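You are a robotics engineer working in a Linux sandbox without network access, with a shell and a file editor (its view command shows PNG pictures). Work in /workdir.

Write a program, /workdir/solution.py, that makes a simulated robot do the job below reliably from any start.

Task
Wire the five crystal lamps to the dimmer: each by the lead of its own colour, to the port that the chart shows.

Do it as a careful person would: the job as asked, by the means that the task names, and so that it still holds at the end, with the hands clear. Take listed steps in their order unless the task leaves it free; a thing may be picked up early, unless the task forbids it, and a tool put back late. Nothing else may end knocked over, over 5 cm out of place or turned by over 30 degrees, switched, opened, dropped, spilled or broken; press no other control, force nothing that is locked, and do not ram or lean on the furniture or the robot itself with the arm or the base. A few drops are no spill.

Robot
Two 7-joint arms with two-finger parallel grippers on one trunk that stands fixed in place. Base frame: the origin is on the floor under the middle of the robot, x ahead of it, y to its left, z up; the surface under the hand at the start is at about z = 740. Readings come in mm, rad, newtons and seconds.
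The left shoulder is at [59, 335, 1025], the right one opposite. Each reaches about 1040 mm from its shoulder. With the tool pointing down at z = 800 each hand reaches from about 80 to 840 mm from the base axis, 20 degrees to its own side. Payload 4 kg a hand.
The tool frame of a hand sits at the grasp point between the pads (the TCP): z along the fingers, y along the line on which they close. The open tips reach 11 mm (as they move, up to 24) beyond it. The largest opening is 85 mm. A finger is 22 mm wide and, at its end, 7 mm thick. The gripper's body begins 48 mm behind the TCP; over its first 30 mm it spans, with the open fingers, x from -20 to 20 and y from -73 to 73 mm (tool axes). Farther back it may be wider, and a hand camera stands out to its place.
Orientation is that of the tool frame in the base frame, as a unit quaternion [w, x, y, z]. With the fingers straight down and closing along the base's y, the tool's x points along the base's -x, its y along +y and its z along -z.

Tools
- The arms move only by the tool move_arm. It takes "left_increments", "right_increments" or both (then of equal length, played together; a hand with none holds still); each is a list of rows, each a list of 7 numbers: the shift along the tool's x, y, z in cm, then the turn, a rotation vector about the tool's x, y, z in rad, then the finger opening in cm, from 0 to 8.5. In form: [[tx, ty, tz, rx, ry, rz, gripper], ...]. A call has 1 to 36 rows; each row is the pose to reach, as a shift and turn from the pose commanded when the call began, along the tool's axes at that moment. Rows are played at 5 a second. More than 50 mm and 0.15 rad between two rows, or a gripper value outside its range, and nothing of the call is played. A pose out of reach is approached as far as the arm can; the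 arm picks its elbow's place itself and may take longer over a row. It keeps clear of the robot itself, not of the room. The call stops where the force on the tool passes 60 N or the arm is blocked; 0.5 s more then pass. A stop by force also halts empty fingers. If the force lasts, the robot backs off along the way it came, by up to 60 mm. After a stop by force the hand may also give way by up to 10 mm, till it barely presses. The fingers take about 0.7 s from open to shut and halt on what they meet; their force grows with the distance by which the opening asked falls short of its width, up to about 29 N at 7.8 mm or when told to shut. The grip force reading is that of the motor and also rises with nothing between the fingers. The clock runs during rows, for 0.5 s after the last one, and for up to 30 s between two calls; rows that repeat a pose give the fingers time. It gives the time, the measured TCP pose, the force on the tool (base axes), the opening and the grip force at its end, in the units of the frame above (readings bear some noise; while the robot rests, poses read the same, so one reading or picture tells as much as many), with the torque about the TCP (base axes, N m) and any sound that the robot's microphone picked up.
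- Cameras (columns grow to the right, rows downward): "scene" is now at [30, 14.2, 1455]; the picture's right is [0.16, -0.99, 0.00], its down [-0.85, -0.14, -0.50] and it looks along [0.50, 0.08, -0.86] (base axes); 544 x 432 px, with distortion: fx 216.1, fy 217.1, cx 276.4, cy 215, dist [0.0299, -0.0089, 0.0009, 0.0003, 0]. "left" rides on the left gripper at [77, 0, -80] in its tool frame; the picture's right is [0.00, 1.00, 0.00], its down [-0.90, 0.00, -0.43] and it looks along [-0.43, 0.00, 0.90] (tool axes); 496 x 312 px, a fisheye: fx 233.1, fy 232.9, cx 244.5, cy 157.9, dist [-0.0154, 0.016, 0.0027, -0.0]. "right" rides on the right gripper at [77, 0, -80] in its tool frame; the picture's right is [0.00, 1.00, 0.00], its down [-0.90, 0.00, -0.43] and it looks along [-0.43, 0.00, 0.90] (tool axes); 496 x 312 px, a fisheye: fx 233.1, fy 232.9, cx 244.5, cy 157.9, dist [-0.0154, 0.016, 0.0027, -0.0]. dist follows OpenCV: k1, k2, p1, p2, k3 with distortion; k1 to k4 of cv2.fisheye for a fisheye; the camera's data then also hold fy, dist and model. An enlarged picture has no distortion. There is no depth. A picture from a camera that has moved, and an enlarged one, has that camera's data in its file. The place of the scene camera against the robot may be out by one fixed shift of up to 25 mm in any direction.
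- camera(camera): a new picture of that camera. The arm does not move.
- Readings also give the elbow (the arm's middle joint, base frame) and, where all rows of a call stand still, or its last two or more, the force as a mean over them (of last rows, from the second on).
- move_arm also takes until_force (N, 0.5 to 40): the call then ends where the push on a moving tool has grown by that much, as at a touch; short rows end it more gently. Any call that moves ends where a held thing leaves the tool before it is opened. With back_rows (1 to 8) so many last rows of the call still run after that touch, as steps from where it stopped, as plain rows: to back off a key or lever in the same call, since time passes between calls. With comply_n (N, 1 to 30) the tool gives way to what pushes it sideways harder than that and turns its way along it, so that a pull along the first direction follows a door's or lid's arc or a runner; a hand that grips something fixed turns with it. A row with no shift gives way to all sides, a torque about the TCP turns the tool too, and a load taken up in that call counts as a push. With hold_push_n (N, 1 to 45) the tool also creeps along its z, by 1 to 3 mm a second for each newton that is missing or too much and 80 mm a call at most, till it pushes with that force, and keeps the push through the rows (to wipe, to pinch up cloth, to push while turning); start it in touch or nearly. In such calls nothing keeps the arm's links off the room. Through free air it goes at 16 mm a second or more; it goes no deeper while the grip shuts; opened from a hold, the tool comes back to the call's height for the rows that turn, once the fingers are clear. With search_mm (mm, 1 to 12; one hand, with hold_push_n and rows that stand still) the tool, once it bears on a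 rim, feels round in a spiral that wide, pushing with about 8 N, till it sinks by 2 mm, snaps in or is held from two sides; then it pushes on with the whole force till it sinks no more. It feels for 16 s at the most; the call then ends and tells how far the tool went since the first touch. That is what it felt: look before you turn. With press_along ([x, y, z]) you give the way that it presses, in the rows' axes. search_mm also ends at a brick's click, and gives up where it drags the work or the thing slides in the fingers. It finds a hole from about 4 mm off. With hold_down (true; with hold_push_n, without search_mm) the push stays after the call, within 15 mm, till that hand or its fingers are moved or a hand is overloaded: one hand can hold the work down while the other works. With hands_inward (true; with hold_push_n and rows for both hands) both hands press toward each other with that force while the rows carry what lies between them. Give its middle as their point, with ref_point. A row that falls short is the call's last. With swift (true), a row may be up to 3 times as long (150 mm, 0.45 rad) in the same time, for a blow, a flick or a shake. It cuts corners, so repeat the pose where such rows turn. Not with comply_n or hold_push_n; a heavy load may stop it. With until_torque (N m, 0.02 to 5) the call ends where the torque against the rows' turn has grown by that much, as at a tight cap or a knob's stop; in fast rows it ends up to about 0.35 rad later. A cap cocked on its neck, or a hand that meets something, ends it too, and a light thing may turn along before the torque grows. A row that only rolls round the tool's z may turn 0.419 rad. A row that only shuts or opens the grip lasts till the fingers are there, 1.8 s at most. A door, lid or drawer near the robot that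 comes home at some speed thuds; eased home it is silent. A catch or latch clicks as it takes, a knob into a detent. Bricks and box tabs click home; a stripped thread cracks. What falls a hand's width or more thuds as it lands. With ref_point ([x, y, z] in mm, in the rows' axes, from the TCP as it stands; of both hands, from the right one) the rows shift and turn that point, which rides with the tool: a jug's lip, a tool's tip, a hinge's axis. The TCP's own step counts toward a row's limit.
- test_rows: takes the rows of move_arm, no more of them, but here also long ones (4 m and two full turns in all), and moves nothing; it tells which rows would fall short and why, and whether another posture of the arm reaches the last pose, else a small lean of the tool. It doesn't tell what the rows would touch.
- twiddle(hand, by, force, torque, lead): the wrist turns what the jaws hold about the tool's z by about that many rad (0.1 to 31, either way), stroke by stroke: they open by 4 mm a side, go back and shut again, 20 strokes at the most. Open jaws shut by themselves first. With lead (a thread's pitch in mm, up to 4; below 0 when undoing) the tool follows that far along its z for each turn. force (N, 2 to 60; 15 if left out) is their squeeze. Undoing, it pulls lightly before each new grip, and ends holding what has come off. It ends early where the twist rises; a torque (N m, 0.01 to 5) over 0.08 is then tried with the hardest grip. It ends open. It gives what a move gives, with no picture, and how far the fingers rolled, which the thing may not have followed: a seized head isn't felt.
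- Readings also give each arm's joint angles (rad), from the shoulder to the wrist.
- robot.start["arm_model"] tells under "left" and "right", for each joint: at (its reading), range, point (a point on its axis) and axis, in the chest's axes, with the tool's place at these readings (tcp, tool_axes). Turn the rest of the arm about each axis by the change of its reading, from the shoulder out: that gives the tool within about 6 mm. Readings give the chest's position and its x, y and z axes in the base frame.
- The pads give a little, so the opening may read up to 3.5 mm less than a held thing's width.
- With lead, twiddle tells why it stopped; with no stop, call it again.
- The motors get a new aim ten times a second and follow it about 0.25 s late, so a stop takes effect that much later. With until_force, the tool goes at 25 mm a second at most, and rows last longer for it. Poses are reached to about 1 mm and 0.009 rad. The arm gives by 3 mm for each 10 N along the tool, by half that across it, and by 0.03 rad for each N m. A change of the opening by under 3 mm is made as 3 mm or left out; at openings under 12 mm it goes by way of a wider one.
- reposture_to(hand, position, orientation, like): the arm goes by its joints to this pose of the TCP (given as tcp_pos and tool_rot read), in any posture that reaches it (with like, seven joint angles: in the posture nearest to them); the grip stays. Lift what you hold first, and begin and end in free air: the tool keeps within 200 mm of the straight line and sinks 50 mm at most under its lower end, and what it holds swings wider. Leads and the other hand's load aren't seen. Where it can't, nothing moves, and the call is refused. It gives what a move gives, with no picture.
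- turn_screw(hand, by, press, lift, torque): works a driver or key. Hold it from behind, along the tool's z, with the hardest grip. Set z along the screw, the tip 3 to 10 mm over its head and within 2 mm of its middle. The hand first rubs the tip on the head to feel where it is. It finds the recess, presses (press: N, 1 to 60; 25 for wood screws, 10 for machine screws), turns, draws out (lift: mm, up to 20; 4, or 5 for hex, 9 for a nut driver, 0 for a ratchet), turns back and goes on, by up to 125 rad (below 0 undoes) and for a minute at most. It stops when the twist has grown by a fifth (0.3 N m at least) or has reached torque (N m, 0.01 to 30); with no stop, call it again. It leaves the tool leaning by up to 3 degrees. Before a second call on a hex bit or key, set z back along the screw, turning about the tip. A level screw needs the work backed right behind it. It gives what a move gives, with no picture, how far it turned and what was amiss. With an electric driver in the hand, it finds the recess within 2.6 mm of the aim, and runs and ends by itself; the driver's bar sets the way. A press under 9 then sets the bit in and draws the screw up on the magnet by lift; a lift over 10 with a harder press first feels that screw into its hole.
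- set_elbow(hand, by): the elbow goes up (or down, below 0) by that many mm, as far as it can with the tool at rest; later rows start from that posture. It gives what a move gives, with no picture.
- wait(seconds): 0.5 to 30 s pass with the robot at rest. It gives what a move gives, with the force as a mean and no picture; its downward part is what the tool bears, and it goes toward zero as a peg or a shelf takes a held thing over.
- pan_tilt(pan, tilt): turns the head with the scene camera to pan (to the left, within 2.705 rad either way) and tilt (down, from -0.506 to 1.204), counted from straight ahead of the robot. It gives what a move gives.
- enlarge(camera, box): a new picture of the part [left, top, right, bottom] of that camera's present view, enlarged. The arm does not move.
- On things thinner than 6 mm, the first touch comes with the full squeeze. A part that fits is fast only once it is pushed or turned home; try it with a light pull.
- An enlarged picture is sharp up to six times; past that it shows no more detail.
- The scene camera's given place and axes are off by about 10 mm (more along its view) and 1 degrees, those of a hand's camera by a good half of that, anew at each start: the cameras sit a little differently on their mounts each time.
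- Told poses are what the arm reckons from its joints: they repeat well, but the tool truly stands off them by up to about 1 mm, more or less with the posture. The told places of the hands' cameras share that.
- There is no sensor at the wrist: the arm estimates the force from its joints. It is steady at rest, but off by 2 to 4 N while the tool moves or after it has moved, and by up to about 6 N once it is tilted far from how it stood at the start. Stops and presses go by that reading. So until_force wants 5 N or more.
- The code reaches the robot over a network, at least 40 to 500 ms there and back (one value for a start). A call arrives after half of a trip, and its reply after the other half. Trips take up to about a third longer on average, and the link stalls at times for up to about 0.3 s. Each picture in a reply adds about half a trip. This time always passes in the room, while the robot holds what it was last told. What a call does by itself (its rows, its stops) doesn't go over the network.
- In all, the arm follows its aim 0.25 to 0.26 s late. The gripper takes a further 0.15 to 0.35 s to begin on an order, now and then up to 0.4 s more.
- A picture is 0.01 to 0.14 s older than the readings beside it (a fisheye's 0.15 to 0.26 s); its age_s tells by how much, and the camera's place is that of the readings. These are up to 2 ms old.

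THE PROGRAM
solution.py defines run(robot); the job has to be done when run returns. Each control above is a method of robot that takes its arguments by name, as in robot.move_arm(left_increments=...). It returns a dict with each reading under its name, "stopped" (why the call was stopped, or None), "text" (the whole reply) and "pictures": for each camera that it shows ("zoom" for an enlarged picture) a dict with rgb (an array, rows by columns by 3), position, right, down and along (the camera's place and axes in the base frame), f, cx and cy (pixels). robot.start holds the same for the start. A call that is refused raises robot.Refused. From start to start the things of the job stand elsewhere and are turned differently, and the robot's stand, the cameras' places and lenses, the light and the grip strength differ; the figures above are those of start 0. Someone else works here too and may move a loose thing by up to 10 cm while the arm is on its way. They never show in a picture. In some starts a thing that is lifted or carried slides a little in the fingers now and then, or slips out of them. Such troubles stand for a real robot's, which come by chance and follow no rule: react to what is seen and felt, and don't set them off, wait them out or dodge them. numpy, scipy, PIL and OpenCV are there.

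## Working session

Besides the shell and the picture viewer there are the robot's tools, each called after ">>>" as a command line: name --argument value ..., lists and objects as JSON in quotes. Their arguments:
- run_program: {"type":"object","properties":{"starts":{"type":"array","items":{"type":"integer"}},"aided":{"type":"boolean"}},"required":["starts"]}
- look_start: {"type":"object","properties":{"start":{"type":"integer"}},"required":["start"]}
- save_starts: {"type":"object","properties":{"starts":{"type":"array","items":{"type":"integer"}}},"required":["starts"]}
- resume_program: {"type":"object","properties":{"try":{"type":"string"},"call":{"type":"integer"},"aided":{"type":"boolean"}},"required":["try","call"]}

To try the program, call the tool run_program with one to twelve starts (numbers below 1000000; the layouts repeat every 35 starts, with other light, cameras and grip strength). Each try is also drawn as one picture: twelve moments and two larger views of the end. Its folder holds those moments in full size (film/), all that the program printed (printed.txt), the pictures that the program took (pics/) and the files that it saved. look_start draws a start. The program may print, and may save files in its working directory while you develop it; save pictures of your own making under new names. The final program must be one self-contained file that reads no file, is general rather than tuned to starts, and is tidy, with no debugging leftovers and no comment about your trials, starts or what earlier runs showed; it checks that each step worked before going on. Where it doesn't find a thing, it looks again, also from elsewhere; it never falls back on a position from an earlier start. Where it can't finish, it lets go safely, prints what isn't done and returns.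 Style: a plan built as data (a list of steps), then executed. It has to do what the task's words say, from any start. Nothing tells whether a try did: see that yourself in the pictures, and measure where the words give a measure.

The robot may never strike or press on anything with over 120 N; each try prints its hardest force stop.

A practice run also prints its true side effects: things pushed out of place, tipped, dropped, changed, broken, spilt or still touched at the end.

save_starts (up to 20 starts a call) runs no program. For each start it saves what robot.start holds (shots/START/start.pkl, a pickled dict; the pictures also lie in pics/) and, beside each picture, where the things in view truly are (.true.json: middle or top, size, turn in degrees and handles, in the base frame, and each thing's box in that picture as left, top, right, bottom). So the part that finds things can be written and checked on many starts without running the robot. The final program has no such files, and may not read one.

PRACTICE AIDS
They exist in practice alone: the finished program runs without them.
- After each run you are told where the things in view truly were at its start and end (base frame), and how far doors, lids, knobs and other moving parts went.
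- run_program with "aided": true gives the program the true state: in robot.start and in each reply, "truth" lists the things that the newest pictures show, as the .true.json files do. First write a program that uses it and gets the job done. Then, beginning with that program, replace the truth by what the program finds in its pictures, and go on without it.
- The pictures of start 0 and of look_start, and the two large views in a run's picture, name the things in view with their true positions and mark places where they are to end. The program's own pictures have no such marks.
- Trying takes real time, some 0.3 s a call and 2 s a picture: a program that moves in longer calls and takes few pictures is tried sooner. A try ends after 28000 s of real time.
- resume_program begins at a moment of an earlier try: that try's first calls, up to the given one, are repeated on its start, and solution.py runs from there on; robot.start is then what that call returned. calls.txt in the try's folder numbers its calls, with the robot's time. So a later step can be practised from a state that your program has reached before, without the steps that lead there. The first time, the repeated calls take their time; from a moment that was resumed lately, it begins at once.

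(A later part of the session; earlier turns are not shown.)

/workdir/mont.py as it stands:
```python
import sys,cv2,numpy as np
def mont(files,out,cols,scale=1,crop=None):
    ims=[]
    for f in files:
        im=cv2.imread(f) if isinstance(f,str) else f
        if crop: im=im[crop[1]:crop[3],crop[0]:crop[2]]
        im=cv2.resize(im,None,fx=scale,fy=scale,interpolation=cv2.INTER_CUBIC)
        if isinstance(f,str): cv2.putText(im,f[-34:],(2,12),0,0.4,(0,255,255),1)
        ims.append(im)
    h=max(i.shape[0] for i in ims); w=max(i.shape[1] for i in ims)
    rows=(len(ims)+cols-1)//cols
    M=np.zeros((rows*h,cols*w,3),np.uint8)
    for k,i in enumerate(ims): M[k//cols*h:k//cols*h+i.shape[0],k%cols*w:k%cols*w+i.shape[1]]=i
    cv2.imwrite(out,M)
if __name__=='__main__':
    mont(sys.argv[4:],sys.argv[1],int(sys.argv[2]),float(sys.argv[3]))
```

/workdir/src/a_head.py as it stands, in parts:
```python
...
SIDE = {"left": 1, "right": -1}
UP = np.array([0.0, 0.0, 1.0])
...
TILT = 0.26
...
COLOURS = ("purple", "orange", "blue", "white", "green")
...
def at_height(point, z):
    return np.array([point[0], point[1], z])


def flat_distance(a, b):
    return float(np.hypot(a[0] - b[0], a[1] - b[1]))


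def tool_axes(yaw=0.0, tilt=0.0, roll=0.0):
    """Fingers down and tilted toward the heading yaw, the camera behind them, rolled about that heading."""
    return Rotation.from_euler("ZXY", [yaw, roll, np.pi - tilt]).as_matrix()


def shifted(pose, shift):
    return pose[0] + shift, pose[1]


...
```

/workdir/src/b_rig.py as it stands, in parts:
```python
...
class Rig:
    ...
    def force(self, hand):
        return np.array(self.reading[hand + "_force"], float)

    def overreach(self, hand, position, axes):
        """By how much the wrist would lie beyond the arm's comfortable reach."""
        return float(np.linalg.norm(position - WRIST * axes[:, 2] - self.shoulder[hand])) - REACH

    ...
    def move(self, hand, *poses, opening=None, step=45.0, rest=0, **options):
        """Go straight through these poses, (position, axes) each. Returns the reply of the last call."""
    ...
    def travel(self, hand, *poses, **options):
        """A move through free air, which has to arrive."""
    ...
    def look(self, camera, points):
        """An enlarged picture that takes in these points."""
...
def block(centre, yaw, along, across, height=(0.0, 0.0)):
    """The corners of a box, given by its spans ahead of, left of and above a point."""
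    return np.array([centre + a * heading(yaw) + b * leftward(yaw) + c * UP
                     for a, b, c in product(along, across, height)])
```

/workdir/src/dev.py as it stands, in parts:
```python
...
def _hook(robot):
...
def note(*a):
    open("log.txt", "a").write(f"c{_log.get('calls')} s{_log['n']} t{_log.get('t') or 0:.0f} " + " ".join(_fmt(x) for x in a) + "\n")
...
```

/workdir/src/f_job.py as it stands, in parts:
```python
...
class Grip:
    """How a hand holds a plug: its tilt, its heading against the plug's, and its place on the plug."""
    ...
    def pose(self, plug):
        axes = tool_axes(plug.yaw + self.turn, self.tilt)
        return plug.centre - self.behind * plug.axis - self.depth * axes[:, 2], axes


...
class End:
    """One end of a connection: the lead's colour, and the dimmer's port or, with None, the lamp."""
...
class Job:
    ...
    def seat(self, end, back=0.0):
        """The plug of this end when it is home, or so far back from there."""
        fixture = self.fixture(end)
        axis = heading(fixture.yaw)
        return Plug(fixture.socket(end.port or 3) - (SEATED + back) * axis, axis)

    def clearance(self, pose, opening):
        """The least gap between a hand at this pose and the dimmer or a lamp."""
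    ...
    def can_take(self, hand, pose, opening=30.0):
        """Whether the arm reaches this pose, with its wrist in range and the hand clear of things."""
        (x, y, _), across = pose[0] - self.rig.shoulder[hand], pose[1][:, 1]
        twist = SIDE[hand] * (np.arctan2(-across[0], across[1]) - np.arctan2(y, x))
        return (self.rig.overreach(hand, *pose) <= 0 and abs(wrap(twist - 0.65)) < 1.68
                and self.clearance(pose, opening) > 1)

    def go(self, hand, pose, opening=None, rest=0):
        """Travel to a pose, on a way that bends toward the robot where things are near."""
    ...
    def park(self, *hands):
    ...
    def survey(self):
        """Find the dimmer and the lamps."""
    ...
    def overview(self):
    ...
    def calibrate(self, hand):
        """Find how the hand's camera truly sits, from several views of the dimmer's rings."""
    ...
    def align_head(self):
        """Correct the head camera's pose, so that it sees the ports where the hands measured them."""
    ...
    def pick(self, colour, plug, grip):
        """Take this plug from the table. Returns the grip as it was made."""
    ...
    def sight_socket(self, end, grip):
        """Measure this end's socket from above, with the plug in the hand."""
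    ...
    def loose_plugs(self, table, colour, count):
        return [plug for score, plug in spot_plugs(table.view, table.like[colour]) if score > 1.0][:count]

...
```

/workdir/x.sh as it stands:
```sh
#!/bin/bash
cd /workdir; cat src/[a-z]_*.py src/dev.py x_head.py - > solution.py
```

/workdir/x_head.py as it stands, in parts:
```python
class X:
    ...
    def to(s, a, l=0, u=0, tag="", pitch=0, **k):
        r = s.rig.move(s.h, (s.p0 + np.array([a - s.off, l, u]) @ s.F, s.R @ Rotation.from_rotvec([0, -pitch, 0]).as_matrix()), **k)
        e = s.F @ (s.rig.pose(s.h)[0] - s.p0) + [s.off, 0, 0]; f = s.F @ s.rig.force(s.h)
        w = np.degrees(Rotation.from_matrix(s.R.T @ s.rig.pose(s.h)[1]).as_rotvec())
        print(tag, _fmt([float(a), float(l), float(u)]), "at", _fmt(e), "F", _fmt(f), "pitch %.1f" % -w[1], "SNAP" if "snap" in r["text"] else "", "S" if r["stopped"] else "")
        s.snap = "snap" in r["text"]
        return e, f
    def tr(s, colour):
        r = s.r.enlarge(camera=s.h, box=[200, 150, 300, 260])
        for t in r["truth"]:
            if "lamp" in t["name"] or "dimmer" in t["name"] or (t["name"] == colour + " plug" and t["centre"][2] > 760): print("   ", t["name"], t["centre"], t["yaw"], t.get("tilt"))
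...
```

>>> resume_program --try "008_start2" --call 120 --aided true

```text
start 2: the program ran to its end; ended at 208 s after 16 calls; force stops 0; side effects: purple lead b is still touched; picture: runs/009_start2/film.png
truly, at the start (base frame, mm): orange lead middle [448.0, 101.0, 745.0]; orange plug middle [560.0, 195.0, 747.0], turned -75.0 degrees; orange plug middle [593.0, 83.0, 747.0], turned -75.0 degrees; white lead middle [365.0, -216.0, 742.0]; white plug middle [452.0, -100.0, 747.0], turned -60.0 degrees; white plug middle [509.0, -200.0, 747.0], turned -60.0 degrees; purple lead middle [379.0, 17.0, 744.0]; purple plug middle [506.0, 90.0, 747.0], turned -81.0 degrees; purple plug middle [517.0, -24.0, 747.0], turned -83.0 degrees; blue lead middle [477.0, 424.0, 743.0]; blue plug middle [588.0, 518.0, 747.0], turned -73.0 degrees; blue plug middle [621.0, 407.0, 747.0], turned -73.0 degrees; green lead middle [440.0, 125.0, 743.0]; green plug middle [583.0, 152.0, 747.0], turned -103.0 degrees; green plug middle [557.0, 39.0, 747.0], turned -103.0 degrees; agate lamp middle [724.0, -210.0, 822.0], turned -90.0 degrees
truly, at the end (base frame, mm): orange lead middle [448.0, 101.0, 744.0]; orange plug middle [560.0, 195.0, 747.0], turned -75.0 degrees; orange plug middle [593.0, 83.0, 747.0], turned -74.0 degrees; white lead middle [365.0, -216.0, 742.0]; white plug middle [452.0, -100.0, 747.0], turned -60.0 degrees; white plug middle [509.0, -200.0, 747.0], turned -60.0 degrees; purple lead middle [539.0, 7.0, 752.0]; purple plug middle [638.0, 150.0, 770.0], turned -76.0 degrees; purple plug middle [681.0, -108.0, 770.0], turned -91.0 degrees; blue lead middle [477.0, 424.0, 743.0]; blue plug middle [588.0, 518.0, 747.0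], turned -73.0 degrees; blue plug middle [621.0, 407.0, 747.0], turned -73.0 degrees; green lead middle [440.0, 125.0, 743.0]; green plug middle [583.0, 152.0, 747.0], turned -103.0 degrees; green plug middle [557.0, 39.0, 747.0], turned -103.0 degrees; amethyst lamp middle [766.0, -110.0, 827.0], turned -91.0 degrees
    purple plug [638.0, 150.0, 770.0] -76.0 91
    purple plug [653.0, -107.0, 769.0] -91.0 90
    amethyst lamp [753.0, -109.0, 827.0] -91.0 0
 [-10.0 0.000 0.000] at [-10.3 -0.45 0.30] F [-1.0 1.2 -0.90] pitch -0.1  
 [-8.0 0.27 -0.24] at [-8.4 -0.21 0.30] F [-0.80 0.08 -1.6] pitch -0.0  
 [-6.0 0.39 -0.48] at [-7.5 0.011 -0.20] F [-2.1 -0.84 -1.6] pitch -0.2  
 [-4.0 0.38 -0.32] at [-7.4 0.013 -0.10] F [-5.7 -1.5 -0.10] pitch -0.5  
 [-2.0 0.38 0.16] at [-7.3 0.015 0.000] F [-9.3 -2.4 1.4] pitch -0.7  
 [0.000 0.37 0.56] at [-7.2 0.12 0.10] F [-12.5 -2.7 1.5] pitch -0.9  
 [2.0 0.30 0.88] at [-7.1 0.12 -0.20] F [-15.8 -3.1 2.4] pitch -1.2  
 [4.0 0.23 1.4] at [-3.2 -0.20 -0.40] F [-12.8 -0.26 2.7] pitch -1.0  
 [6.0 0.35 2.2] at [-3.0 -0.20 -0.40] F [-15.1 -0.60 2.8] pitch -1.3  
 [8.0 0.47 2.9] at [-2.8 0.006 -0.30] F [-18.7 -1.2 3.3] pitch -1.5  
 [10.0 0.46 3.5] at [-0.21 0.66 -0.50] F [-16.7 -1.0 0.30] pitch -1.6  
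 [12.0 0.07 4.3] at [5.5 0.27 -1.7] F [-9.6 0.91 -4.7] pitch -1.3  
 [14.0 -0.09 6.1] at [7.1 -1.2 -1.2] F [-7.7 -0.25 -6.8] pitch -1.5  
 [16.0 0.62 7.4] at [10.9 -0.62 0.10] F [-5.2 -0.005 -7.4] pitch -1.4  
    purple plug [638.0, 150.0, 770.0] -76.0 91
    purple plug [681.0, -108.0, 770.0] -91.0 95
    amethyst lamp [766.0, -110.0, 827.0] -91.0 1
```

```bash
cd /workdir && ./x.sh <<'E'
def run(robot):
    x = X(robot, "right")
    x.to(-10, .6, .5, rest=1); x.to(-5, .8, .7, rest=1); x.to(-2, .8, .7, rest=1)
    for a, u in [(2, 0), (5, -1), (8, -1.5), (11, -1.5), (14, -1.5), (17, -1.5), (20, -1.5)]:
        x.to(a, .8, u, rest=1)
        if x.snap: break
    x.tr("purple")
E
```

```text
(no output)
```

>>> resume_program --try "008_start2" --call 120 --aided true

```text
start 2: the program ran to its end; ended at 202 s after 11 calls; force stops 0; side effects: purple lead b is still touched; picture: runs/010_start2/film.png
truly, at the start (base frame, mm): orange lead middle [448.0, 101.0, 745.0]; orange plug middle [560.0, 195.0, 747.0], turned -75.0 degrees; orange plug middle [593.0, 83.0, 747.0], turned -75.0 degrees; white lead middle [365.0, -216.0, 742.0]; white plug middle [452.0, -100.0, 747.0], turned -60.0 degrees; white plug middle [509.0, -200.0, 747.0], turned -60.0 degrees; purple lead middle [379.0, 17.0, 744.0]; purple plug middle [506.0, 90.0, 747.0], turned -81.0 degrees; purple plug middle [517.0, -24.0, 747.0], turned -83.0 degrees; blue lead middle [477.0, 424.0, 743.0]; blue plug middle [588.0, 518.0, 747.0], turned -73.0 degrees; blue plug middle [621.0, 407.0, 747.0], turned -73.0 degrees; green lead middle [440.0, 125.0, 743.0]; green plug middle [583.0, 152.0, 747.0], turned -103.0 degrees; green plug middle [557.0, 39.0, 747.0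], turned -103.0 degrees; agate lamp middle [724.0, -210.0, 822.0], turned -90.0 degrees
truly, at the end (base frame, mm): orange lead middle [448.0, 101.0, 744.0]; orange plug middle [560.0, 195.0, 747.0], turned -75.0 degrees; orange plug middle [593.0, 83.0, 747.0], turned -74.0 degrees; white lead middle [365.0, -216.0, 742.0]; white plug middle [452.0, -100.0, 747.0], turned -60.0 degrees; white plug middle [509.0, -200.0, 747.0], turned -60.0 degrees; purple lead middle [540.0, 8.0, 750.0]; purple plug middle [638.0, 150.0, 770.0], turned -76.0 degrees; purple plug middle [682.0, -106.0, 765.0], turned -89.0 degrees; blue lead middle [477.0, 424.0, 743.0]; blue plug middle [588.0, 518.0, 747.0], turned -73.0 degrees; blue plug middle [621.0, 407.0, 747.0], turned -73.0 degrees; green lead middle [440.0, 125.0, 743.0]; green plug middle [583.0, 152.0, 747.0], turned -103.0 degrees; green plug middle [557.0, 39.0, 747.0], turned -103.0 degrees; amethyst lamp middle [767.0, -108.0, 827.0], turned -92.0 degrees
 [-10.0 0.60 0.50] at [-10.7 0.55 0.40] F [-1.3 -0.53 -0.30] pitch -0.1  
 [-5.0 0.80 0.70] at [-7.3 1.0 0.90] F [-3.7 -1.3 0.20] pitch -0.4  
 [-2.0 0.80 0.70] at [-7.1 1.0 0.90] F [-9.2 -1.2 3.0] pitch -0.7  
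 [2.0 0.80 0.000] at [-4.1 -0.12 -1.1] F [-11.1 -2.8 4.2] pitch -0.8  
 [5.0 0.80 -1.0] at [-3.4 -0.11 -2.0] F [-15.8 -3.6 6.3] pitch -1.0  
 [8.0 0.80 -1.5] at [-3.1 -0.20 -2.1] F [-19.4 -3.1 7.3] pitch -1.3  
 [11.0 0.80 -1.5] at [-0.016 0.96 -3.3] F [-19.8 -3.8 4.5] pitch -1.4  
 [14.0 0.80 -1.5] at [6.6 1.5 -5.4] F [-10.7 0.68 -0.30] pitch -1.3  
 [17.0 0.80 -1.5] at [10.0 1.7 -5.7] F [-10.1 -0.20 -1.6] pitch -1.3  
 [20.0 0.80 -1.5] at [12.9 1.5 -5.9] F [-10.7 1.6 -1.3] pitch -1.2  
    purple plug [638.0, 150.0, 770.0] -76.0 91
    purple plug [682.0, -106.0, 765.0] -89.0 105
    amethyst lamp [767.0, -108.0, 827.0] -92.0 0
```

```bash
cd /workdir && ./x.sh <<'E'
def run(robot):
    job = Job(_hook(robot)); rig = job.rig
    job.survey(); job.chart = dict(purple=1, orange=2, blue=3, white=4, green=5); job.calibrate("left"); job.calibrate("right"); job.align_head()
    job.ends = [End(colour, port) for colour in COLOURS for port in (job.chart[colour], None)]
    out = []
    for colour, hand, other in (("orange", "left", "right"), ("purple", "right", "left")):
        try:
            end = End(colour, 2 if hand == "left" else 5); table = job.overview()
            plugs = [p for p in job.loose_plugs(table, colour, 2) if job.can_take(hand, Grip(hand).pose(p))]
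            plug = min(plugs, key=lambda p: flat_distance(p.centre, job.seat(end).centre)); grip = job.pick(colour, plug, Grip(hand, behind=1.0))
            job.sight_socket(end, grip); d = job.dimmer
            rig.travel(hand, shifted(grip.pose(job.seat(end, 30)), 30 * UP))
            top = d.centre + np.array([72, 45 * SIDE[other], 38 + 24]) @ d.frame; axes = tool_axes(-0.8 * SIDE[other])
            note("brace", job.can_take(other, (top, axes), 0), job.clearance((top + 10 * UP, axes), 0), rig.overreach(other, top, axes))
            rig.travel(other, (at_height(top, 1010) + [-40, 60 * SIDE[other], 0], axes), (top + 80 * UP, axes), opening=0)
            rig.travel(other, (top + 6 * UP, axes), step=20)
            r = rig.move(other, rest=5, hold_push_n=30, hold_down=True); rig.aim[other] = rig.pose(other)
            note("held", rig.force(other), rig.pose(other)[0] - top, r["text"][-200:])
            home = grip.pose(job.seat(end)); F = d.frame
            rig.travel(hand, shifted(home, -18 * F[0]), step=20, rest=1)
            shot = rig.look(hand, block(job.seat(end, 18).centre, d.yaw, (-34, 42), (-22, 22)))
            l = u = 0; peak = 0
            for a in [-12, -10, -7, -4, -2] + list(np.arange(0, 27, 1.5)):
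                r = rig.move(hand, shifted(home, np.array([a, l, u]) @ F), rest=1)
                e = F @ (rig.pose(hand)[0] - home[0]); f = F @ rig.force(hand)
                note("  step", [float(a), float(l), float(u)], e, f, rig.force(other), "SNAP" * ("snap" in r["text"]))
                if "snap" in r["text"]: break
                peak = max(peak, -f[0]); l -= .6 * e[1]; u -= .7 * e[2] - (.4 if f[0] < -4 else 0)
            out.append((colour, "snap" in r["text"], round(peak, 1)))
            rig.move(hand, rig.pose(hand), rest=1); note("  rebased", rig.force(hand), F @ (rig.pose(hand)[0] - home[0]))
            rig.move(hand, shifted(home, e * [1, 0, 0] @ F), rest=1); note("  home", rig.force(hand), F @ (rig.pose(hand)[0] - home[0]))
            rig.move(hand, opening=23.0); rig.move(hand, shifted(rig.aim[hand], 70 * UP))
            rig.move(other, (at_height(top, 1010), axes)); job.park()
        except Exception as t:
            out.append(str(t)[:60]); rig.move(hand, opening=23.0); rig.move(other, shifted(rig.pose(other), 100 * UP)); job.park()
    for name, hand in (("orange", "left"), ("white", "left"), ("purple", "right"), ("blue", "right"), ("green", "right")):
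        try:
            fx = job.lamps[name]; F = fx.frame; home = (fx.centre + np.array([-17, 0, 8]) @ F, tool_axes(fx.yaw, TILT))
            job.go(hand, shifted(home, np.array([-25, 0, 60]) @ F), opening=0); rig.travel(hand, shifted(home, -6 * F[0]), step=20)
            last = -6; peak = 0; seq = []
            for a in np.arange(2, 40, 2.0):
                rig.move(hand, shifted(home, np.array([a, 0, .4 * a]) @ F))
                e = F @ (rig.pose(hand)[0] - home[0]); f = F @ rig.force(hand); peak = max(peak, -f[0]); seq.append([e[0], -f[0], f[2]])
                if peak > 8 and e[0] - last > 1.6: break
                last = e[0]
            note("friction", name, fx, seq[-4:]); out.append((name[0], round(peak)))
            rig.move(hand, shifted(home, np.array([-25, 0, 20]) @ F), shifted(home, np.array([-35, 0, 80]) @ F))
        except Exception as t: out.append(str(t)[:60])
    job.park(); print(out)
E
```

```text
(no output)
```

>>> run_program --starts '[0,2,3,4,5,6,7,37]' --aided true

```text
start 0: the program ran to its end; ended at 158 s after 126 calls; force stops 0; side effects: none; picture: runs/011_start0/film.png
truly, at the start (base frame, mm): orange lead middle [346.0, 239.0, 743.0]; orange plug middle [484.0, 248.0, 747.0], turned -111.0 degrees; orange plug middle [459.0, 140.0, 747.0], turned -109.0 degrees; white lead middle [374.0, -249.0, 743.0]; white plug middle [519.0, -234.0, 747.0], turned -108.0 degrees; white plug middle [483.0, -345.0, 747.0], turned -108.0 degrees; purple lead middle [319.0, -78.0, 742.0]; purple plug middle [429.0, 16.0, 747.0], turned -74.0 degrees; purple plug middle [462.0, -87.0, 747.0], turned -74.0 degrees; blue lead middle [398.0, 357.0, 744.0]; blue plug middle [539.0, 410.0, 747.0], turned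 -91.0 degrees; blue plug middle [522.0, 296.0, 747.0], turned -90.0 degrees; green lead middle [408.0, -81.0, 743.0]; green plug middle [530.0, -2.0, 747.0], turned -81.0 degrees; green plug middle [548.0, -117.0, 747.0], turned -81.0 degrees; selenite lamp middle [659.0, 248.0, 840.0], turned -85.0 degrees
truly, at the end (base frame, mm): orange lead middle [406.0, 188.0, 743.0]; orange plug middle [498.0, 265.0, 747.0], turned -108.0 degrees; orange plug middle [563.0, 83.0, 747.0], turned -110.0 degrees; white lead middle [374.0, -249.0, 743.0]; white plug middle [519.0, -234.0, 747.0], turned -108.0 degrees; white plug middle [483.0, -345.0, 747.0], turned -108.0 degrees; purple lead middle [385.0, -68.0, 744.0]; purple plug middle [435.0, 32.0, 747.0], turned -72.0 degrees; purple plug middle [548.0, -20.0, 747.0], turned -58.0 degrees; blue lead middle [401.0, 342.0, 744.0]; blue plug middle [539.0, 410.0, 747.0], turned -90.0 degrees; blue plug middle [527.0, 298.0, 747.0], turned -86.0 degrees; green lead middle [407.0, -81.0, 743.0]; green plug middle [530.0, -2.0, 747.0], turned -81.0 degrees; green plug middle [548.0, -117.0, 747.0], turned -81.0 degrees; thumb nut middle [382.0, -585.0, 756.0], turned -90.0 degrees
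['the right hand fell short of its pose', 'the left hand fell short of its pose', ('o', 14), ('w', 12), ('p', 10), ('b', 11), ('g', 14)]

start 2: the program ran to its end; ended at 219 s after 136 calls; force stops 0; side effects: none; picture: runs/011_start2/film.png
truly, at the start (base frame, mm): orange lead middle [448.0, 101.0, 745.0]; orange plug middle [560.0, 195.0, 747.0], turned -75.0 degrees; orange plug middle [593.0, 83.0, 747.0], turned -75.0 degrees; white lead middle [365.0, -216.0, 742.0]; white plug middle [452.0, -100.0, 747.0], turned -60.0 degrees; white plug middle [509.0, -200.0, 747.0], turned -60.0 degrees; purple lead middle [379.0, 17.0, 744.0]; purple plug middle [506.0, 90.0, 747.0], turned -81.0 degrees; purple plug middle [517.0, -24.0, 747.0], turned -83.0 degrees; blue lead middle [477.0, 424.0, 743.0]; blue plug middle [588.0, 518.0, 747.0], turned -73.0 degrees; blue plug middle [621.0, 407.0, 747.0], turned -73.0 degrees; green lead middle [440.0, 125.0, 743.0]; green plug middle [583.0, 152.0, 747.0], turned -103.0 degrees; green plug middle [557.0, 39.0, 747.0], turned -103.0 degrees; agate lamp middle [724.0, -210.0, 822.0], turned -90.0 degrees
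truly, at the end (base frame, mm): orange lead middle [473.0, 102.0, 744.0]; orange plug middle [560.0, 196.0, 747.0], turned -76.0 degrees; orange plug middle [630.0, 115.0, 747.0], turned -68.0 degrees; white lead middle [365.0, -216.0, 742.0]; white plug middle [452.0, -100.0, 747.0], turned -60.0 degrees; white plug middle [509.0, -200.0, 747.0], turned -60.0 degrees; purple lead middle [473.0, -33.0, 748.0]; purple plug middle [508.0, 91.0, 748.0], turned -59.0 degrees; purple plug middle [642.0, 4.0, 747.0], turned -61.0 degrees; blue lead middle [477.0, 424.0, 743.0]; blue plug middle [588.0, 518.0, 747.0], turned -73.0 degrees; blue plug middle [621.0, 407.0, 747.0], turned -73.0 degrees; green lead middle [451.0, 111.0, 743.0]; green plug middle [583.0, 152.0, 747.0], turned -103.0 degrees; green plug middle [576.0, 16.0, 747.0], turned -98.0 degrees; thumb nut middle [432.0, -535.0, 756.0], turned -90.0 degrees
['the right hand fell short of its pose', 'the left hand fell short of its pose', ('o', 15), ('w', 12), ('p', 10), ('b', 15), ('g', 14)]

start 3: the program ran to its end; ended at 202 s after 130 calls; force stops 0; side effects: none; picture: runs/011_start3/film.png
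truly, at the start (base frame, mm): orange lead middle [347.0, 81.0, 743.0]; orange plug middle [477.0, 153.0, 747.0], turned -81.0 degrees; orange plug middle [482.0, 41.0, 747.0], turned -86.0 degrees; white lead middle [306.0, -366.0, 743.0]; white plug middle [451.0, -352.0, 747.0], turned -108.0 degrees; white plug middle [414.0, -463.0, 747.0], turned -108.0 degrees; purple lead middle [390.0, -74.0, 743.0]; purple plug middle [534.0, -87.0, 747.0], turned -118.0 degrees; purple plug middle [479.0, -189.0, 747.0], turned -118.0 degrees; blue lead middle [265.0, 173.0, 741.0]; blue plug middle [409.0, 181.0, 747.0], turned -110.0 degrees; blue plug middle [369.0, 72.0, 747.0], turned -111.0 degrees; green lead middle [307.0, -23.0, 744.0]; green plug middle [434.0, -14.0, 747.0], turned -112.0 degrees; green plug middle [430.0, -119.0, 747.0], turned -116.0 degrees; agate lamp middle [605.0, -360.0, 822.0], turned -92.0 degrees
truly, at the end (base frame, mm): orange lead middle [394.0, 39.0, 743.0]; orange plug middle [482.0, 159.0, 747.0], turned -77.0 degrees; orange plug middle [556.0, -43.0, 747.0], turned -99.0 degrees; white lead middle [306.0, -366.0, 743.0]; white plug middle [451.0, -352.0, 747.0], turned -108.0 degrees; white plug middle [414.0, -463.0, 747.0], turned -108.0 degrees; purple lead middle [418.0, -109.0, 743.0]; purple plug middle [579.0, -157.0, 747.0], turned -122.0 degrees; purple plug middle [479.0, -195.0, 747.0], turned -102.0 degrees; blue lead middle [265.0, 173.0, 742.0]; blue plug middle [409.0, 181.0, 747.0], turned -110.0 degrees; blue plug middle [369.0, 72.0, 747.0], turned -109.0 degrees; green lead middle [312.0, -18.0, 744.0]; green plug middle [441.0, -14.0, 747.0], turned -120.0 degrees; green plug middle [430.0, -120.0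, 747.0], turned -112.0 degrees; end ball middle [364.0, 500.0, 758.0], turned -90.0 degrees
['the right hand fell short of its pose', 'the left hand fell short of its pose', ('o', 17), ('w', 13), ('p', 11), ('b', 11), ('g', 12)]

start 4: the program ran to its end; ended at 194 s after 134 calls; force stops 0; side effects: none; picture: runs/011_start4/film.png
truly, at the start (base frame, mm): orange lead middle [398.0, 188.0, 744.0]; orange plug middle [542.0, 195.0, 747.0], turned -111.0 degrees; orange plug middle [502.0, 85.0, 747.0], turned -111.0 degrees; white lead middle [395.0, -306.0, 743.0]; white plug middle [540.0, -311.0, 747.0], turned -116.0 degrees; white plug middle [489.0, -416.0, 747.0], turned -116.0 degrees; purple lead middle [374.0, -126.0, 743.0]; purple plug middle [472.0, -20.0, 747.0], turned -69.0 degrees; purple plug middle [520.0, -126.0, 747.0], turned -66.0 degrees; blue lead middle [443.0, 275.0, 743.0]; blue plug middle [510.0, 405.0, 747.0], turned -51.0 degrees; blue plug middle [583.0, 314.0, 747.0], turned -51.0 degrees; green lead middle [367.0, -19.0, 743.0]; green plug middle [503.0, 30.0, 747.0], turned -93.0 degrees; green plug middle [496.0, -86.0, 747.0], turned -94.0 degrees; amethyst lamp middle [684.0, -201.0, 827.0], turned -93.0 degrees
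truly, at the end (base frame, mm): orange lead middle [426.0, 119.0, 744.0]; orange plug middle [545.0, 195.0, 747.0], turned -98.0 degrees; orange plug middle [568.0, 28.0, 747.0], turned -103.0 degrees; white lead middle [395.0, -306.0, 743.0]; white plug middle [540.0, -311.0, 747.0], turned -116.0 degrees; white plug middle [489.0, -416.0, 747.0], turned -116.0 degrees; purple lead middle [395.0, -114.0, 743.0]; purple plug middle [472.0, -20.0, 747.0], turned -69.0 degrees; purple plug middle [550.0, -82.0, 747.0], turned -61.0 degrees; blue lead middle [443.0, 275.0, 743.0]; blue plug middle [510.0, 405.0, 747.0], turned -51.0 degrees; blue plug middle [583.0, 314.0, 747.0], turned -51.0 degrees; green lead middle [367.0, -19.0, 744.0]; green plug middle [503.0, 30.0, 747.0], turned -93.0 degrees; green plug middle [496.0, -86.0, 747.0], turned -94.0 degrees; end ball middle [414.0, 550.0, 758.0], turned -90.0 degrees
['the right hand fell short of its pose', 'the left hand fell short of its pose', ('o', 13), ('w', 10), ('p', 10), ('b', 14), ('g', 13)]

start 5: the program ran to its end; ended at 174 s after 134 calls; force stops 0; side effects: none; picture: runs/011_start5/film.png
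truly, at the start (base frame, mm): orange lead middle [424.0, 101.0, 743.0]; orange plug middle [492.0, 228.0, 747.0], turned -51.0 degrees; orange plug middle [566.0, 139.0, 747.0], turned -51.0 degrees; white lead middle [384.0, -353.0, 742.0]; white plug middle [485.0, -248.0, 747.0], turned -67.0 degrees; white plug middle [529.0, -355.0, 747.0], turned -67.0 degrees; purple lead middle [501.0, -102.0, 743.0]; purple plug middle [646.0, -97.0, 747.0], turned -111.0 degrees; purple plug middle [604.0, -205.0, 747.0], turned -111.0 degrees; blue lead middle [460.0, 463.0, 743.0]; blue plug middle [605.0, 454.0, 747.0], turned -117.0 degrees; blue plug middle [552.0, 350.0, 747.0], turned -117.0 degrees; green lead middle [430.0, 69.0, 743.0]; green plug middle [601.0, 67.0, 747.0], turned -108.0 degrees; green plug middle [498.0, -34.0, 747.0], turned -105.0 degrees; selenite lamp middle [713.0, 223.0, 840.0], turned -81.0 degrees
truly, at the end (base frame, mm): orange lead middle [442.0, 96.0, 744.0]; orange plug middle [492.0, 230.0, 747.0], turned -58.0 degrees; orange plug middle [617.0, 88.0, 748.0], turned -75.0 degrees; white lead middle [384.0, -353.0, 742.0]; white plug middle [485.0, -248.0, 747.0], turned -67.0 degrees; white plug middle [529.0, -355.0, 747.0], turned -67.0 degrees; purple lead middle [511.0, -79.0, 743.0]; purple plug middle [646.0, -97.0, 747.0], turned -111.0 degrees; purple plug middle [618.0, -44.0, 747.0], turned -54.0 degrees; blue lead middle [460.0, 463.0, 743.0]; blue plug middle [605.0, 454.0, 747.0], turned -117.0 degrees; blue plug middle [552.0, 350.0, 747.0], turned -117.0 degrees; green lead middle [431.0, 71.0, 743.0]; green plug middle [601.0, 66.0, 747.0], turned -108.0 degrees; green plug middle [498.0, -34.0, 747.0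], turned -105.0 degrees; thumb nut middle [431.0, -585.0, 756.0], turned -90.0 degrees
['the right hand fell short of its pose', 'the left hand fell short of its pose', 'the left hand fell short of its pose', ('w', 13), ('p', 16), ('b', 12), ('g', 17)]

start 6: the program ran to its end; ended at 193 s after 129 calls; force stops 0; side effects: none; picture: runs/011_start6/film.png
truly, at the start (base frame, mm): orange lead middle [391.0, 216.0, 744.0]; orange plug middle [529.0, 182.0, 747.0], turned -131.0 degrees; orange plug middle [459.0, 82.0, 747.0], turned -128.0 degrees; white lead middle [318.0, -305.0, 742.0]; white plug middle [426.0, -207.0, 747.0], turned -72.0 degrees; white plug middle [462.0, -317.0, 747.0], turned -72.0 degrees; purple lead middle [423.0, -176.0, 743.0]; purple plug middle [564.0, -141.0, 747.0], turned -99.0 degrees; purple plug middle [545.0, -255.0, 747.0], turned -99.0 degrees; blue lead middle [418.0, 278.0, 743.0]; blue plug middle [544.0, 350.0, 747.0], turned -84.0 degrees; blue plug middle [558.0, 234.0, 747.0], turned -84.0 degrees; green lead middle [420.0, 50.0, 743.0]; green plug middle [557.0, 98.0, 747.0], turned -94.0 degrees; green plug middle [549.0, -17.0, 747.0], turned -94.0 degrees; amethyst lamp middle [673.0, -193.0, 827.0], turned -86.0 degrees
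truly, at the end (base frame, mm): orange lead middle [433.0, 81.0, 743.0]; orange plug middle [544.0, 185.0, 747.0], turned -80.0 degrees; orange plug middle [581.0, 13.0, 747.0], turned -92.0 degrees; white lead middle [318.0, -305.0, 742.0]; white plug middle [426.0, -207.0, 747.0], turned -72.0 degrees; white plug middle [462.0, -317.0, 747.0], turned -72.0 degrees; purple lead middle [431.0, -169.0, 743.0]; purple plug middle [579.0, -97.0, 747.0], turned -84.0 degrees; purple plug middle [545.0, -256.0, 747.0], turned -95.0 degrees; blue lead middle [418.0, 278.0, 743.0]; blue plug middle [544.0, 350.0, 747.0], turned -84.0 degrees; blue plug middle [558.0, 234.0, 747.0], turned -84.0 degrees; green lead middle [420.0, 50.0, 743.0]; green plug middle [557.0, 99.0, 747.0], turned -94.0 degrees; green plug middle [549.0, -17.0, 747.0], turned -94.0 degrees; end ball middle [414.0, 550.0, 758.0], turned -90.0 degrees
['the right hand fell short of its pose', 'the left hand fell short of its pose', ('o', 12), ('w', 10), ('p', 13), 'the right hand fell short of its pose', ('g', 16)]

start 7: the program crashed; ended at 27 s after 22 calls; force stops 0; side effects: none; picture: runs/011_start7/film.png
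truly, at the start (base frame, mm): orange lead middle [436.0, -7.0, 742.0]; orange plug middle [562.0, 74.0, 747.0], turned -81.0 degrees; orange plug middle [571.0, -38.0, 747.0], turned -79.0 degrees; white lead middle [464.0, -258.0, 743.0]; white plug middle [595.0, -195.0, 747.0], turned -87.0 degrees; white plug middle [599.0, -311.0, 747.0], turned -88.0 degrees; purple lead middle [482.0, -208.0, 743.0]; purple plug middle [603.0, -127.0, 747.0], turned -80.0 degrees; purple plug middle [624.0, -242.0, 747.0], turned -80.0 degrees; blue lead middle [558.0, 267.0, 743.0]; blue plug middle [633.0, 391.0, 747.0], turned -55.0 degrees; blue plug middle [700.0, 297.0, 747.0], turned -55.0 degrees; green lead middle [479.0, -7.0, 744.0]; green plug middle [619.0, 27.0, 747.0], turned -99.0 degrees; green plug middle [602.0, -85.0, 747.0], turned -100.0 degrees; agate lamp middle [791.0, -316.0, 822.0], turned -101.0 degrees
truly, at the end (base frame, mm): orange lead middle [436.0, -7.0, 742.0]; orange plug middle [562.0, 74.0, 747.0], turned -81.0 degrees; orange plug middle [571.0, -38.0, 747.0], turned -79.0 degrees; white lead middle [464.0, -258.0, 743.0]; white plug middle [595.0, -195.0, 747.0], turned -87.0 degrees; white plug middle [599.0, -311.0, 747.0], turned -88.0 degrees; purple lead middle [482.0, -208.0, 743.0]; purple plug middle [603.0, -127.0, 747.0], turned -80.0 degrees; purple plug middle [624.0, -242.0, 747.0], turned -80.0 degrees; blue lead middle [558.0, 267.0, 743.0]; blue plug middle [633.0, 391.0, 747.0], turned -55.0 degrees; blue plug middle [700.0, 297.0, 747.0], turned -55.0 degrees; green lead middle [479.0, -7.0, 744.0]; green plug middle [619.0, 27.0, 747.0], turned -99.0 degrees; green plug middle [602.0, -85.0, 747.0], turned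 -100.0 degrees; end ball middle [514.0, 550.0, 758.0], turned -90.0 degrees
Traceback (most recent call last):
  File "solution.py", line 1047, in run
    job.survey(); job.chart = dict(purple=1, orange=2, blue=3, white=4, green=5); job.calibrate("left"); job.calibrate("right"); job.align_head()
    ~~~~~~~~~~^^
  File "solution.py", line 732, in survey
    raise Trouble("the dimmer and the five lamps were not all found")
<run_path>.Trouble: the dimmer and the five lamps were not all found

start 37: the program ran to its end; ended at 176 s after 139 calls; force stops 0; side effects: none; picture: runs/011_start37/film.png
truly, at the start (base frame, mm): orange lead middle [449.0, 101.0, 745.0]; orange plug middle [560.0, 195.0, 747.0], turned -75.0 degrees; orange plug middle [593.0, 83.0, 747.0], turned -75.0 degrees; white lead middle [365.0, -217.0, 742.0]; white plug middle [452.0, -101.0, 747.0], turned -60.0 degrees; white plug middle [509.0, -201.0, 747.0], turned -60.0 degrees; purple lead middle [379.0, 17.0, 744.0]; purple plug middle [506.0, 90.0, 747.0], turned -81.0 degrees; purple plug middle [517.0, -24.0, 747.0], turned -83.0 degrees; blue lead middle [477.0, 424.0, 743.0]; blue plug middle [588.0, 518.0, 747.0], turned -73.0 degrees; blue plug middle [621.0, 407.0, 747.0], turned -73.0 degrees; green lead middle [440.0, 125.0, 743.0]; green plug middle [583.0, 151.0, 747.0], turned -103.0 degrees; green plug middle [557.0, 38.0, 747.0], turned -103.0 degrees; amethyst lamp middle [751.0, -107.0, 827.0], turned -93.0 degrees
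truly, at the end (base frame, mm): orange lead middle [473.0, 101.0, 744.0]; orange plug middle [560.0, 196.0, 747.0], turned -76.0 degrees; orange plug middle [629.0, 115.0, 747.0], turned -67.0 degrees; white lead middle [365.0, -217.0, 742.0]; white plug middle [452.0, -101.0, 747.0], turned -60.0 degrees; white plug middle [509.0, -201.0, 747.0], turned -60.0 degrees; purple lead middle [473.0, -25.0, 748.0]; purple plug middle [512.0, 102.0, 747.0], turned -59.0 degrees; purple plug middle [642.0, 4.0, 747.0], turned -63.0 degrees; blue lead middle [477.0, 424.0, 743.0]; blue plug middle [588.0, 518.0, 747.0], turned -73.0 degrees; blue plug middle [621.0, 407.0, 747.0], turned -73.0 degrees; green lead middle [450.0, 111.0, 743.0]; green plug middle [583.0, 151.0, 747.0], turned -103.0 degrees; green plug middle [574.0, 15.0, 747.0], turned -96.0 degrees; thumb nut middle [431.0, -535.0, 756.0], turned -90.0 degrees
['the right hand fell short of its pose', 'the left hand fell short of its pose', ('o', 16), ('w', 10), ('p', 12), ('b', 14), ('g', 14)]
```

```bash
cd /workdir; grep -h "brace\|held" runs/011_start{0,3,4}/log.txt | cut -c1-200; grep -h friction runs/011_start{0,2}/log.txt | cut -d' ' -f5- | cut -c1-170; cat runs/011_start7/log.txt | cut -c1-200 | head -2; sed -n '62,70p' runs/011_start0/calls.txt | tr '\n' ';'; python3 mont.py v/a.png 3 1 runs/011_start0/film/0[4-6]*
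```

```text
c57 s28 t68 brace False 11.0 -12.6
c80 s34 t99 brace False 11.0 -25.0
c57 s28 t88 brace False 11.0 -31.6
c80 s34 t124 brace False 11.0 -9.7
c59 s28 t82 brace False 11.0 -40.4
c82 s34 t116 brace False 11.0 2.0
orange (627.1,391.5,770.0|-13.8) [[4.7 5.3 -3.7] [4.8 10.5 -5.6] [4.9 14.4 -4.1] [7.5 10.9 -3.4]]
white (592.1,246.5,770.0|5.7) [[1.3 5.6 -0.60] [1.4 9.4 0.60] [1.5 12.2 -0.90] [3.6 10.6 -3.0]]
purple (641.1,-131.5,770.0|-9.2) [[-2.2 7.0 1.5] [-2.2 9.9 0.60] [-0.36 10.2 0.60]]
blue (592.1,-255.5,770.0|-2.3) [[-3.3 10.6 2.4]]
green (648.1,-369.5,770.0|-4.6) [[-5.0 13.2 2.1] [-3.2 14.1 1.3]]
orange (715.4,432.7,770.0|-4.6) [[-0.37 5.7 -0.40] [-0.27 9.8 -0.40] [-0.17 14.7 0.70] [1.7 15.0 0.30]]
white (679.4,259.7,770.0|16.0) [[-0.15 6.6 1.1] [-0.05 10.4 0.70] [1.1 12.1 0.20] [3.5 10.8 -1.0]]
purple (685.4,-100.3,770.0|-3.4) [[1.2 4.0 -0.30] [1.3 6.7 -0.80] [1.4 10.3 0.40] [3.5 9.5 0.000]]
blue (658.4,-205.3,770.0|0.0) [[0.91 7.0 0.10] [1.0 11.1 -0.20] [1.1 14.8 -0.30] [3.0 13.0 0.40]]
green (650.4,-311.3,770.0|-13.8) [[2.9 4.9 -0.10] [3.0 9.0 -0.50] [3.1 13.2 0.80] [4.7 14.0 -1.2]]
c7 s3 t6 survey (684.8,-27.5,770.0|-1.0) purple:(701.8,-198.5,770.0|0.0) blue:(707.8,-297.5,770.0|-10.3) white:(668.8,181.5,770.0|4.6) green:(686.8,-422.5,770.0|-16.0)
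c12 s6 t12 survey (686.6,-29.2,770.0|-1.7) purple:(704.6,-200.2,770.0|1.1) blue:(710.6,-299.2,770.0|-9.2) white:(670.6,179.8,770.0|4.6) green:(689.6,-425.2,770.0|-16.0)
62 76.3 s move_arm;63 77.1 s move_arm;64 80.1 s move_arm;65 83.1 s move_arm;66 84.3 s move_arm;67 84.3 s enlarge;68 84.4 s enlarge;69 84.5 s enlarge;70 88.6 s move_arm;
```

```bash
cd /workdir && ./x.sh <<'E'
def run(robot):
    x = X(robot, "right")
    print("flat face, level command")
    x.to(-11, 0, -8, rest=1)
    for a in [-4, -2, 0, 2, 4]:
        e, f = x.to(a, 0, -8, rest=1)
    x.to(-18, 0, -8); x.tr("purple")
    r = robot.enlarge(camera="right", box=[200, 150, 300, 260])
    print("flat face, down")
    x.to(-8, 0, -8)
    for k, a in enumerate(e[0] + np.arange(4, 16, 2.0)):
        x.to(a, 0, -8 - k, rest=1)
    x.tr("purple")
E
```

```text
(no output)
```

>>> resume_program --try "008_start2" --call 120 --aided true

```text
start 2: the program ran to its end; ended at 208 s after 17 calls; force stops 0; side effects: purple lead b is still touched; picture: runs/012_start2/film.png
truly, at the start (base frame, mm): orange lead middle [448.0, 101.0, 745.0]; orange plug middle [560.0, 195.0, 747.0], turned -75.0 degrees; orange plug middle [593.0, 83.0, 747.0], turned -75.0 degrees; white lead middle [365.0, -216.0, 742.0]; white plug middle [452.0, -100.0, 747.0], turned -60.0 degrees; white plug middle [509.0, -200.0, 747.0], turned -60.0 degrees; purple lead middle [379.0, 17.0, 744.0]; purple plug middle [506.0, 90.0, 747.0], turned -81.0 degrees; purple plug middle [517.0, -24.0, 747.0], turned -83.0 degrees; blue lead middle [477.0, 424.0, 743.0]; blue plug middle [588.0, 518.0, 747.0], turned -73.0 degrees; blue plug middle [621.0, 407.0, 747.0], turned -73.0 degrees; green lead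 middle [440.0, 125.0, 743.0]; green plug middle [583.0, 152.0, 747.0], turned -103.0 degrees; green plug middle [557.0, 39.0, 747.0], turned -103.0 degrees; agate lamp middle [724.0, -210.0, 822.0], turned -90.0 degrees
truly, at the end (base frame, mm): orange lead middle [448.0, 101.0, 744.0]; orange plug middle [560.0, 195.0, 747.0], turned -75.0 degrees; orange plug middle [593.0, 83.0, 747.0], turned -74.0 degrees; white lead middle [365.0, -216.0, 742.0]; white plug middle [452.0, -100.0, 747.0], turned -60.0 degrees; white plug middle [509.0, -200.0, 747.0], turned -60.0 degrees; purple lead middle [530.0, 11.0, 748.0]; purple plug middle [638.0, 150.0, 770.0], turned -76.0 degrees; purple plug middle [665.0, -107.0, 756.0], turned -88.0 degrees; blue lead middle [477.0, 424.0, 743.0]; blue plug middle [588.0, 518.0, 747.0], turned -73.0 degrees; blue plug middle [621.0, 407.0, 747.0], turned -73.0 degrees; green lead middle [440.0, 125.0, 743.0]; green plug middle [583.0, 152.0, 747.0], turned -103.0 degrees; green plug middle [557.0, 39.0, 747.0], turned -103.0 degrees; amethyst lamp middle [753.0, -109.0, 827.0], turned -91.0 degrees
flat face, level command
 [-11.0 0.000 -8.0] at [-11.0 -0.06 -7.5] F [0.11 -0.70 -0.60] pitch -0.0  
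 [-4.0 0.000 -8.0] at [-8.3 0.49 -7.4] F [-6.8 -1.8 2.3] pitch -0.5  
 [-2.0 0.000 -8.0] at [-8.1 0.50 -7.8] F [-9.8 -2.1 4.0] pitch -0.8  
 [0.000 0.000 -8.0] at [-7.9 0.50 -9.5] F [-12.1 -2.6 4.2] pitch -0.9  
 [2.0 0.000 -8.0] at [-7.6 0.61 -9.9] F [-15.8 -3.2 4.2] pitch -1.3  
 [4.0 0.000 -8.0] at [-7.3 0.71 -10.6] F [-17.8 -2.3 3.9] pitch -1.5  
 [-18.0 0.000 -8.0] at [-18.2 -0.40 -8.1] F [-0.30 0.09 0.50] pitch -0.1  
    purple plug [638.0, 150.0, 770.0] -76.0 91
    purple plug [653.0, -107.0, 762.0] -91.0 97
    amethyst lamp [753.0, -109.0, 827.0] -91.0 0
flat face, down
 [-8.0 0.000 -8.0] at [-9.0 -0.22 -7.5] F [0.61 -0.49 0.000] pitch -0.1  
 [-3.3 0.000 -8.0] at [-7.4 0.41 -7.6] F [-7.0 -1.5 2.5] pitch -0.5  
 [-1.3 0.000 -9.0] at [-7.3 0.41 -7.7] F [-11.0 -2.3 4.9] pitch -0.6  
 [0.69 0.000 -10.0] at [-7.2 0.42 -8.5] F [-14.0 -2.2 6.1] pitch -0.7  
 [2.7 0.000 -11.0] at [-7.1 0.52 -9.5] F [-18.0 -3.1 7.4] pitch -0.8  
 [4.7 0.000 -12.0] at [-6.3 0.44 -11.2] F [-19.7 -3.3 6.6] pitch -0.9  
 [6.7 0.000 -13.0] at [-4.3 0.58 -14.9] F [-18.6 -2.8 2.7] pitch -1.3  
    purple plug [638.0, 150.0, 770.0] -76.0 91
    amethyst lamp [753.0, -109.0, 827.0] -91.0 0
```

```bash
cd /workdir && ./x.sh <<'E'
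def run(robot):
    x = X(robot, "right")
    x.to(-11, 0, -8, rest=1)
    for a in [-4, -2, 0, 2, 4, 6, 8]:
        e, f = x.to(a, 0, -8 + .4 * (a + 8), rest=1)
    x.to(-18, 0, -8); x.tr("purple")
    x.to(-30, 0, -8); x.to(-60, 0, 0); x.to(-60, 0, 0, opening=30); x.to(-60, 0, 40); x.to(-60, 0, 40, opening=0)
    print("fingertip"); x.to(-15, 0, 40); x.to(0, 0, -5)
    for a in np.arange(10, 34, 2.5):
        e, f = x.to(a, 0, -5)
    x.tr("purple")
E
```

```text
(no output)
```

>>> resume_program --try "008_start2" --call 120 --aided true

```text
start 2: the program ran to its end; ended at 221 s after 28 calls; force stops 0; side effects: amethyst lamp is still touched; picture: runs/013_start2/film.png
truly, at the start (base frame, mm): orange lead middle [448.0, 101.0, 745.0]; orange plug middle [560.0, 195.0, 747.0], turned -75.0 degrees; orange plug middle [593.0, 83.0, 747.0], turned -75.0 degrees; white lead middle [365.0, -216.0, 742.0]; white plug middle [452.0, -100.0, 747.0], turned -60.0 degrees; white plug middle [509.0, -200.0, 747.0], turned -60.0 degrees; purple lead middle [379.0, 17.0, 744.0]; purple plug middle [506.0, 90.0, 747.0], turned -81.0 degrees; purple plug middle [517.0, -24.0, 747.0], turned -83.0 degrees; blue lead middle [477.0, 424.0, 743.0]; blue plug middle [588.0, 518.0, 747.0], turned -73.0 degrees; blue plug middle [621.0, 407.0, 747.0], turned -73.0 degrees; green lead middle [440.0, 125.0, 743.0]; green plug middle [583.0, 152.0, 747.0], turned -103.0 degrees; green plug middle [557.0, 39.0, 747.0], turned -103.0 degrees; agate lamp middle [724.0, -210.0, 822.0], turned -90.0 degrees
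truly, at the end (base frame, mm): orange lead middle [448.0, 101.0, 744.0]; orange plug middle [560.0, 195.0, 747.0], turned -75.0 degrees; orange plug middle [593.0, 83.0, 747.0], turned -74.0 degrees; white lead middle [365.0, -216.0, 742.0]; white plug middle [452.0, -100.0, 747.0], turned -60.0 degrees; white plug middle [509.0, -200.0, 747.0], turned -60.0 degrees; purple lead middle [506.0, 25.0, 749.0]; purple plug middle [638.0, 150.0, 770.0], turned -76.0 degrees; purple plug middle [619.0, -111.0, 747.0], turned -112.0 degrees; blue lead middle [477.0, 424.0, 743.0]; blue plug middle [588.0, 518.0, 747.0], turned -73.0 degrees; blue plug middle [621.0, 407.0, 747.0], turned -73.0 degrees; green lead middle [440.0, 125.0, 743.0]; green plug middle [583.0, 152.0, 747.0], turned -103.0 degrees; green plug middle [557.0, 39.0, 747.0], turned -103.0 degrees; amethyst lamp middle [768.0, -108.0, 827.0], turned -92.0 degrees
 [-11.0 0.000 -8.0] at [-11.0 -0.06 -7.5] F [0.11 -0.70 -0.60] pitch -0.0  
 [-4.0 0.000 -6.4] at [-8.3 0.49 -6.2] F [-6.3 -1.7 1.7] pitch -0.6  
 [-2.0 0.000 -5.6] at [-8.2 0.50 -6.1] F [-8.9 -2.1 2.4] pitch -0.8  
 [0.000 0.000 -4.8] at [-8.0 0.50 -6.0] F [-12.2 -2.6 2.5] pitch -1.0  
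 [2.0 0.000 -4.0] at [-7.9 0.60 -5.9] F [-15.4 -2.8 2.6] pitch -1.4  
 [4.0 0.000 -3.2] at [-7.0 0.82 -6.9] F [-17.7 -2.2 1.4] pitch -1.6  
 [6.0 0.000 -2.4] at [-5.3 1.3 -6.6] F [-16.9 -2.4 0.60] pitch -1.6  
 [8.0 0.000 -1.6] at [1.2 0.69 -5.7] F [-7.5 1.0 -3.3] pitch -1.2  
 [-18.0 0.000 -8.0] at [-18.5 -0.61 -6.8] F [-0.22 1.1 0.30] pitch -0.0  
    purple plug [638.0, 150.0, 770.0] -76.0 91
    purple plug [652.0, -107.0, 762.0] -91.0 92
    amethyst lamp [761.0, -109.0, 827.0] -91.0 0
 [-30.0 0.000 -8.0] at [-30.6 -0.45 -7.2] F [0.49 0.41 0.20] pitch -0.1  
 [-60.0 0.000 0.000] at [-60.6 -0.56 0.50] F [0.48 0.91 0.60] pitch -0.1  
 [-60.0 0.000 0.000] at [-60.7 -0.66 0.40] F [0.48 0.81 0.80] pitch -0.1  
 [-60.0 0.000 40.0] at [-60.4 -0.85 40.2] F [-0.27 -1.3 0.000] pitch -0.1  
 [-60.0 0.000 40.0] at [-60.3 -0.15 40.1] F [-0.27 -1.4 0.60] pitch -0.1  
fingertip
 [-15.0 0.000 40.0] at [-15.7 -0.55 40.7] F [-0.91 0.48 -0.90] pitch -0.2  
 [0.000 0.000 -5.0] at [-0.69 -0.25 -4.8] F [-0.28 -1.2 0.10] pitch -0.1  
 [10.0 0.000 -5.0] at [9.2 -0.45 -4.2] F [-1.4 -0.53 0.10] pitch -0.1  
 [12.5 0.000 -5.0] at [12.0 -0.60 -4.3] F [-0.48 -1.0 0.000] pitch -0.1  
 [15.0 0.000 -5.0] at [14.4 -0.55 -4.5] F [0.50 -0.09 -0.10] pitch -0.1  
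 [17.5 0.000 -5.0] at [16.6 -0.30 -4.4] F [-1.5 -0.73 0.30] pitch -0.0  
 [20.0 0.000 -5.0] at [16.7 -0.40 -4.4] F [-7.6 -2.2 2.1] pitch -0.5  
 [22.5 0.000 -5.0] at [16.8 -0.30 -4.3] F [-10.7 -2.7 3.3] pitch -0.7  
 [25.0 0.000 -5.0] at [16.9 -0.30 -4.2] F [-16.4 -3.9 4.8] pitch -1.0  
 [27.5 0.000 -5.0] at [21.3 1.1 -4.4] F [-9.7 -1.2 3.0] pitch -0.9  
 [30.0 0.000 -5.0] at [21.3 1.1 -4.4] F [-13.8 -2.4 4.4] pitch -0.9  
 [32.5 0.000 -5.0] at [23.8 1.5 -4.8] F [-14.9 -0.50 3.0] pitch -1.1  
    purple plug [638.0, 150.0, 770.0] -76.0 91
    amethyst lamp [768.0, -108.0, 827.0] -92.0 0
```

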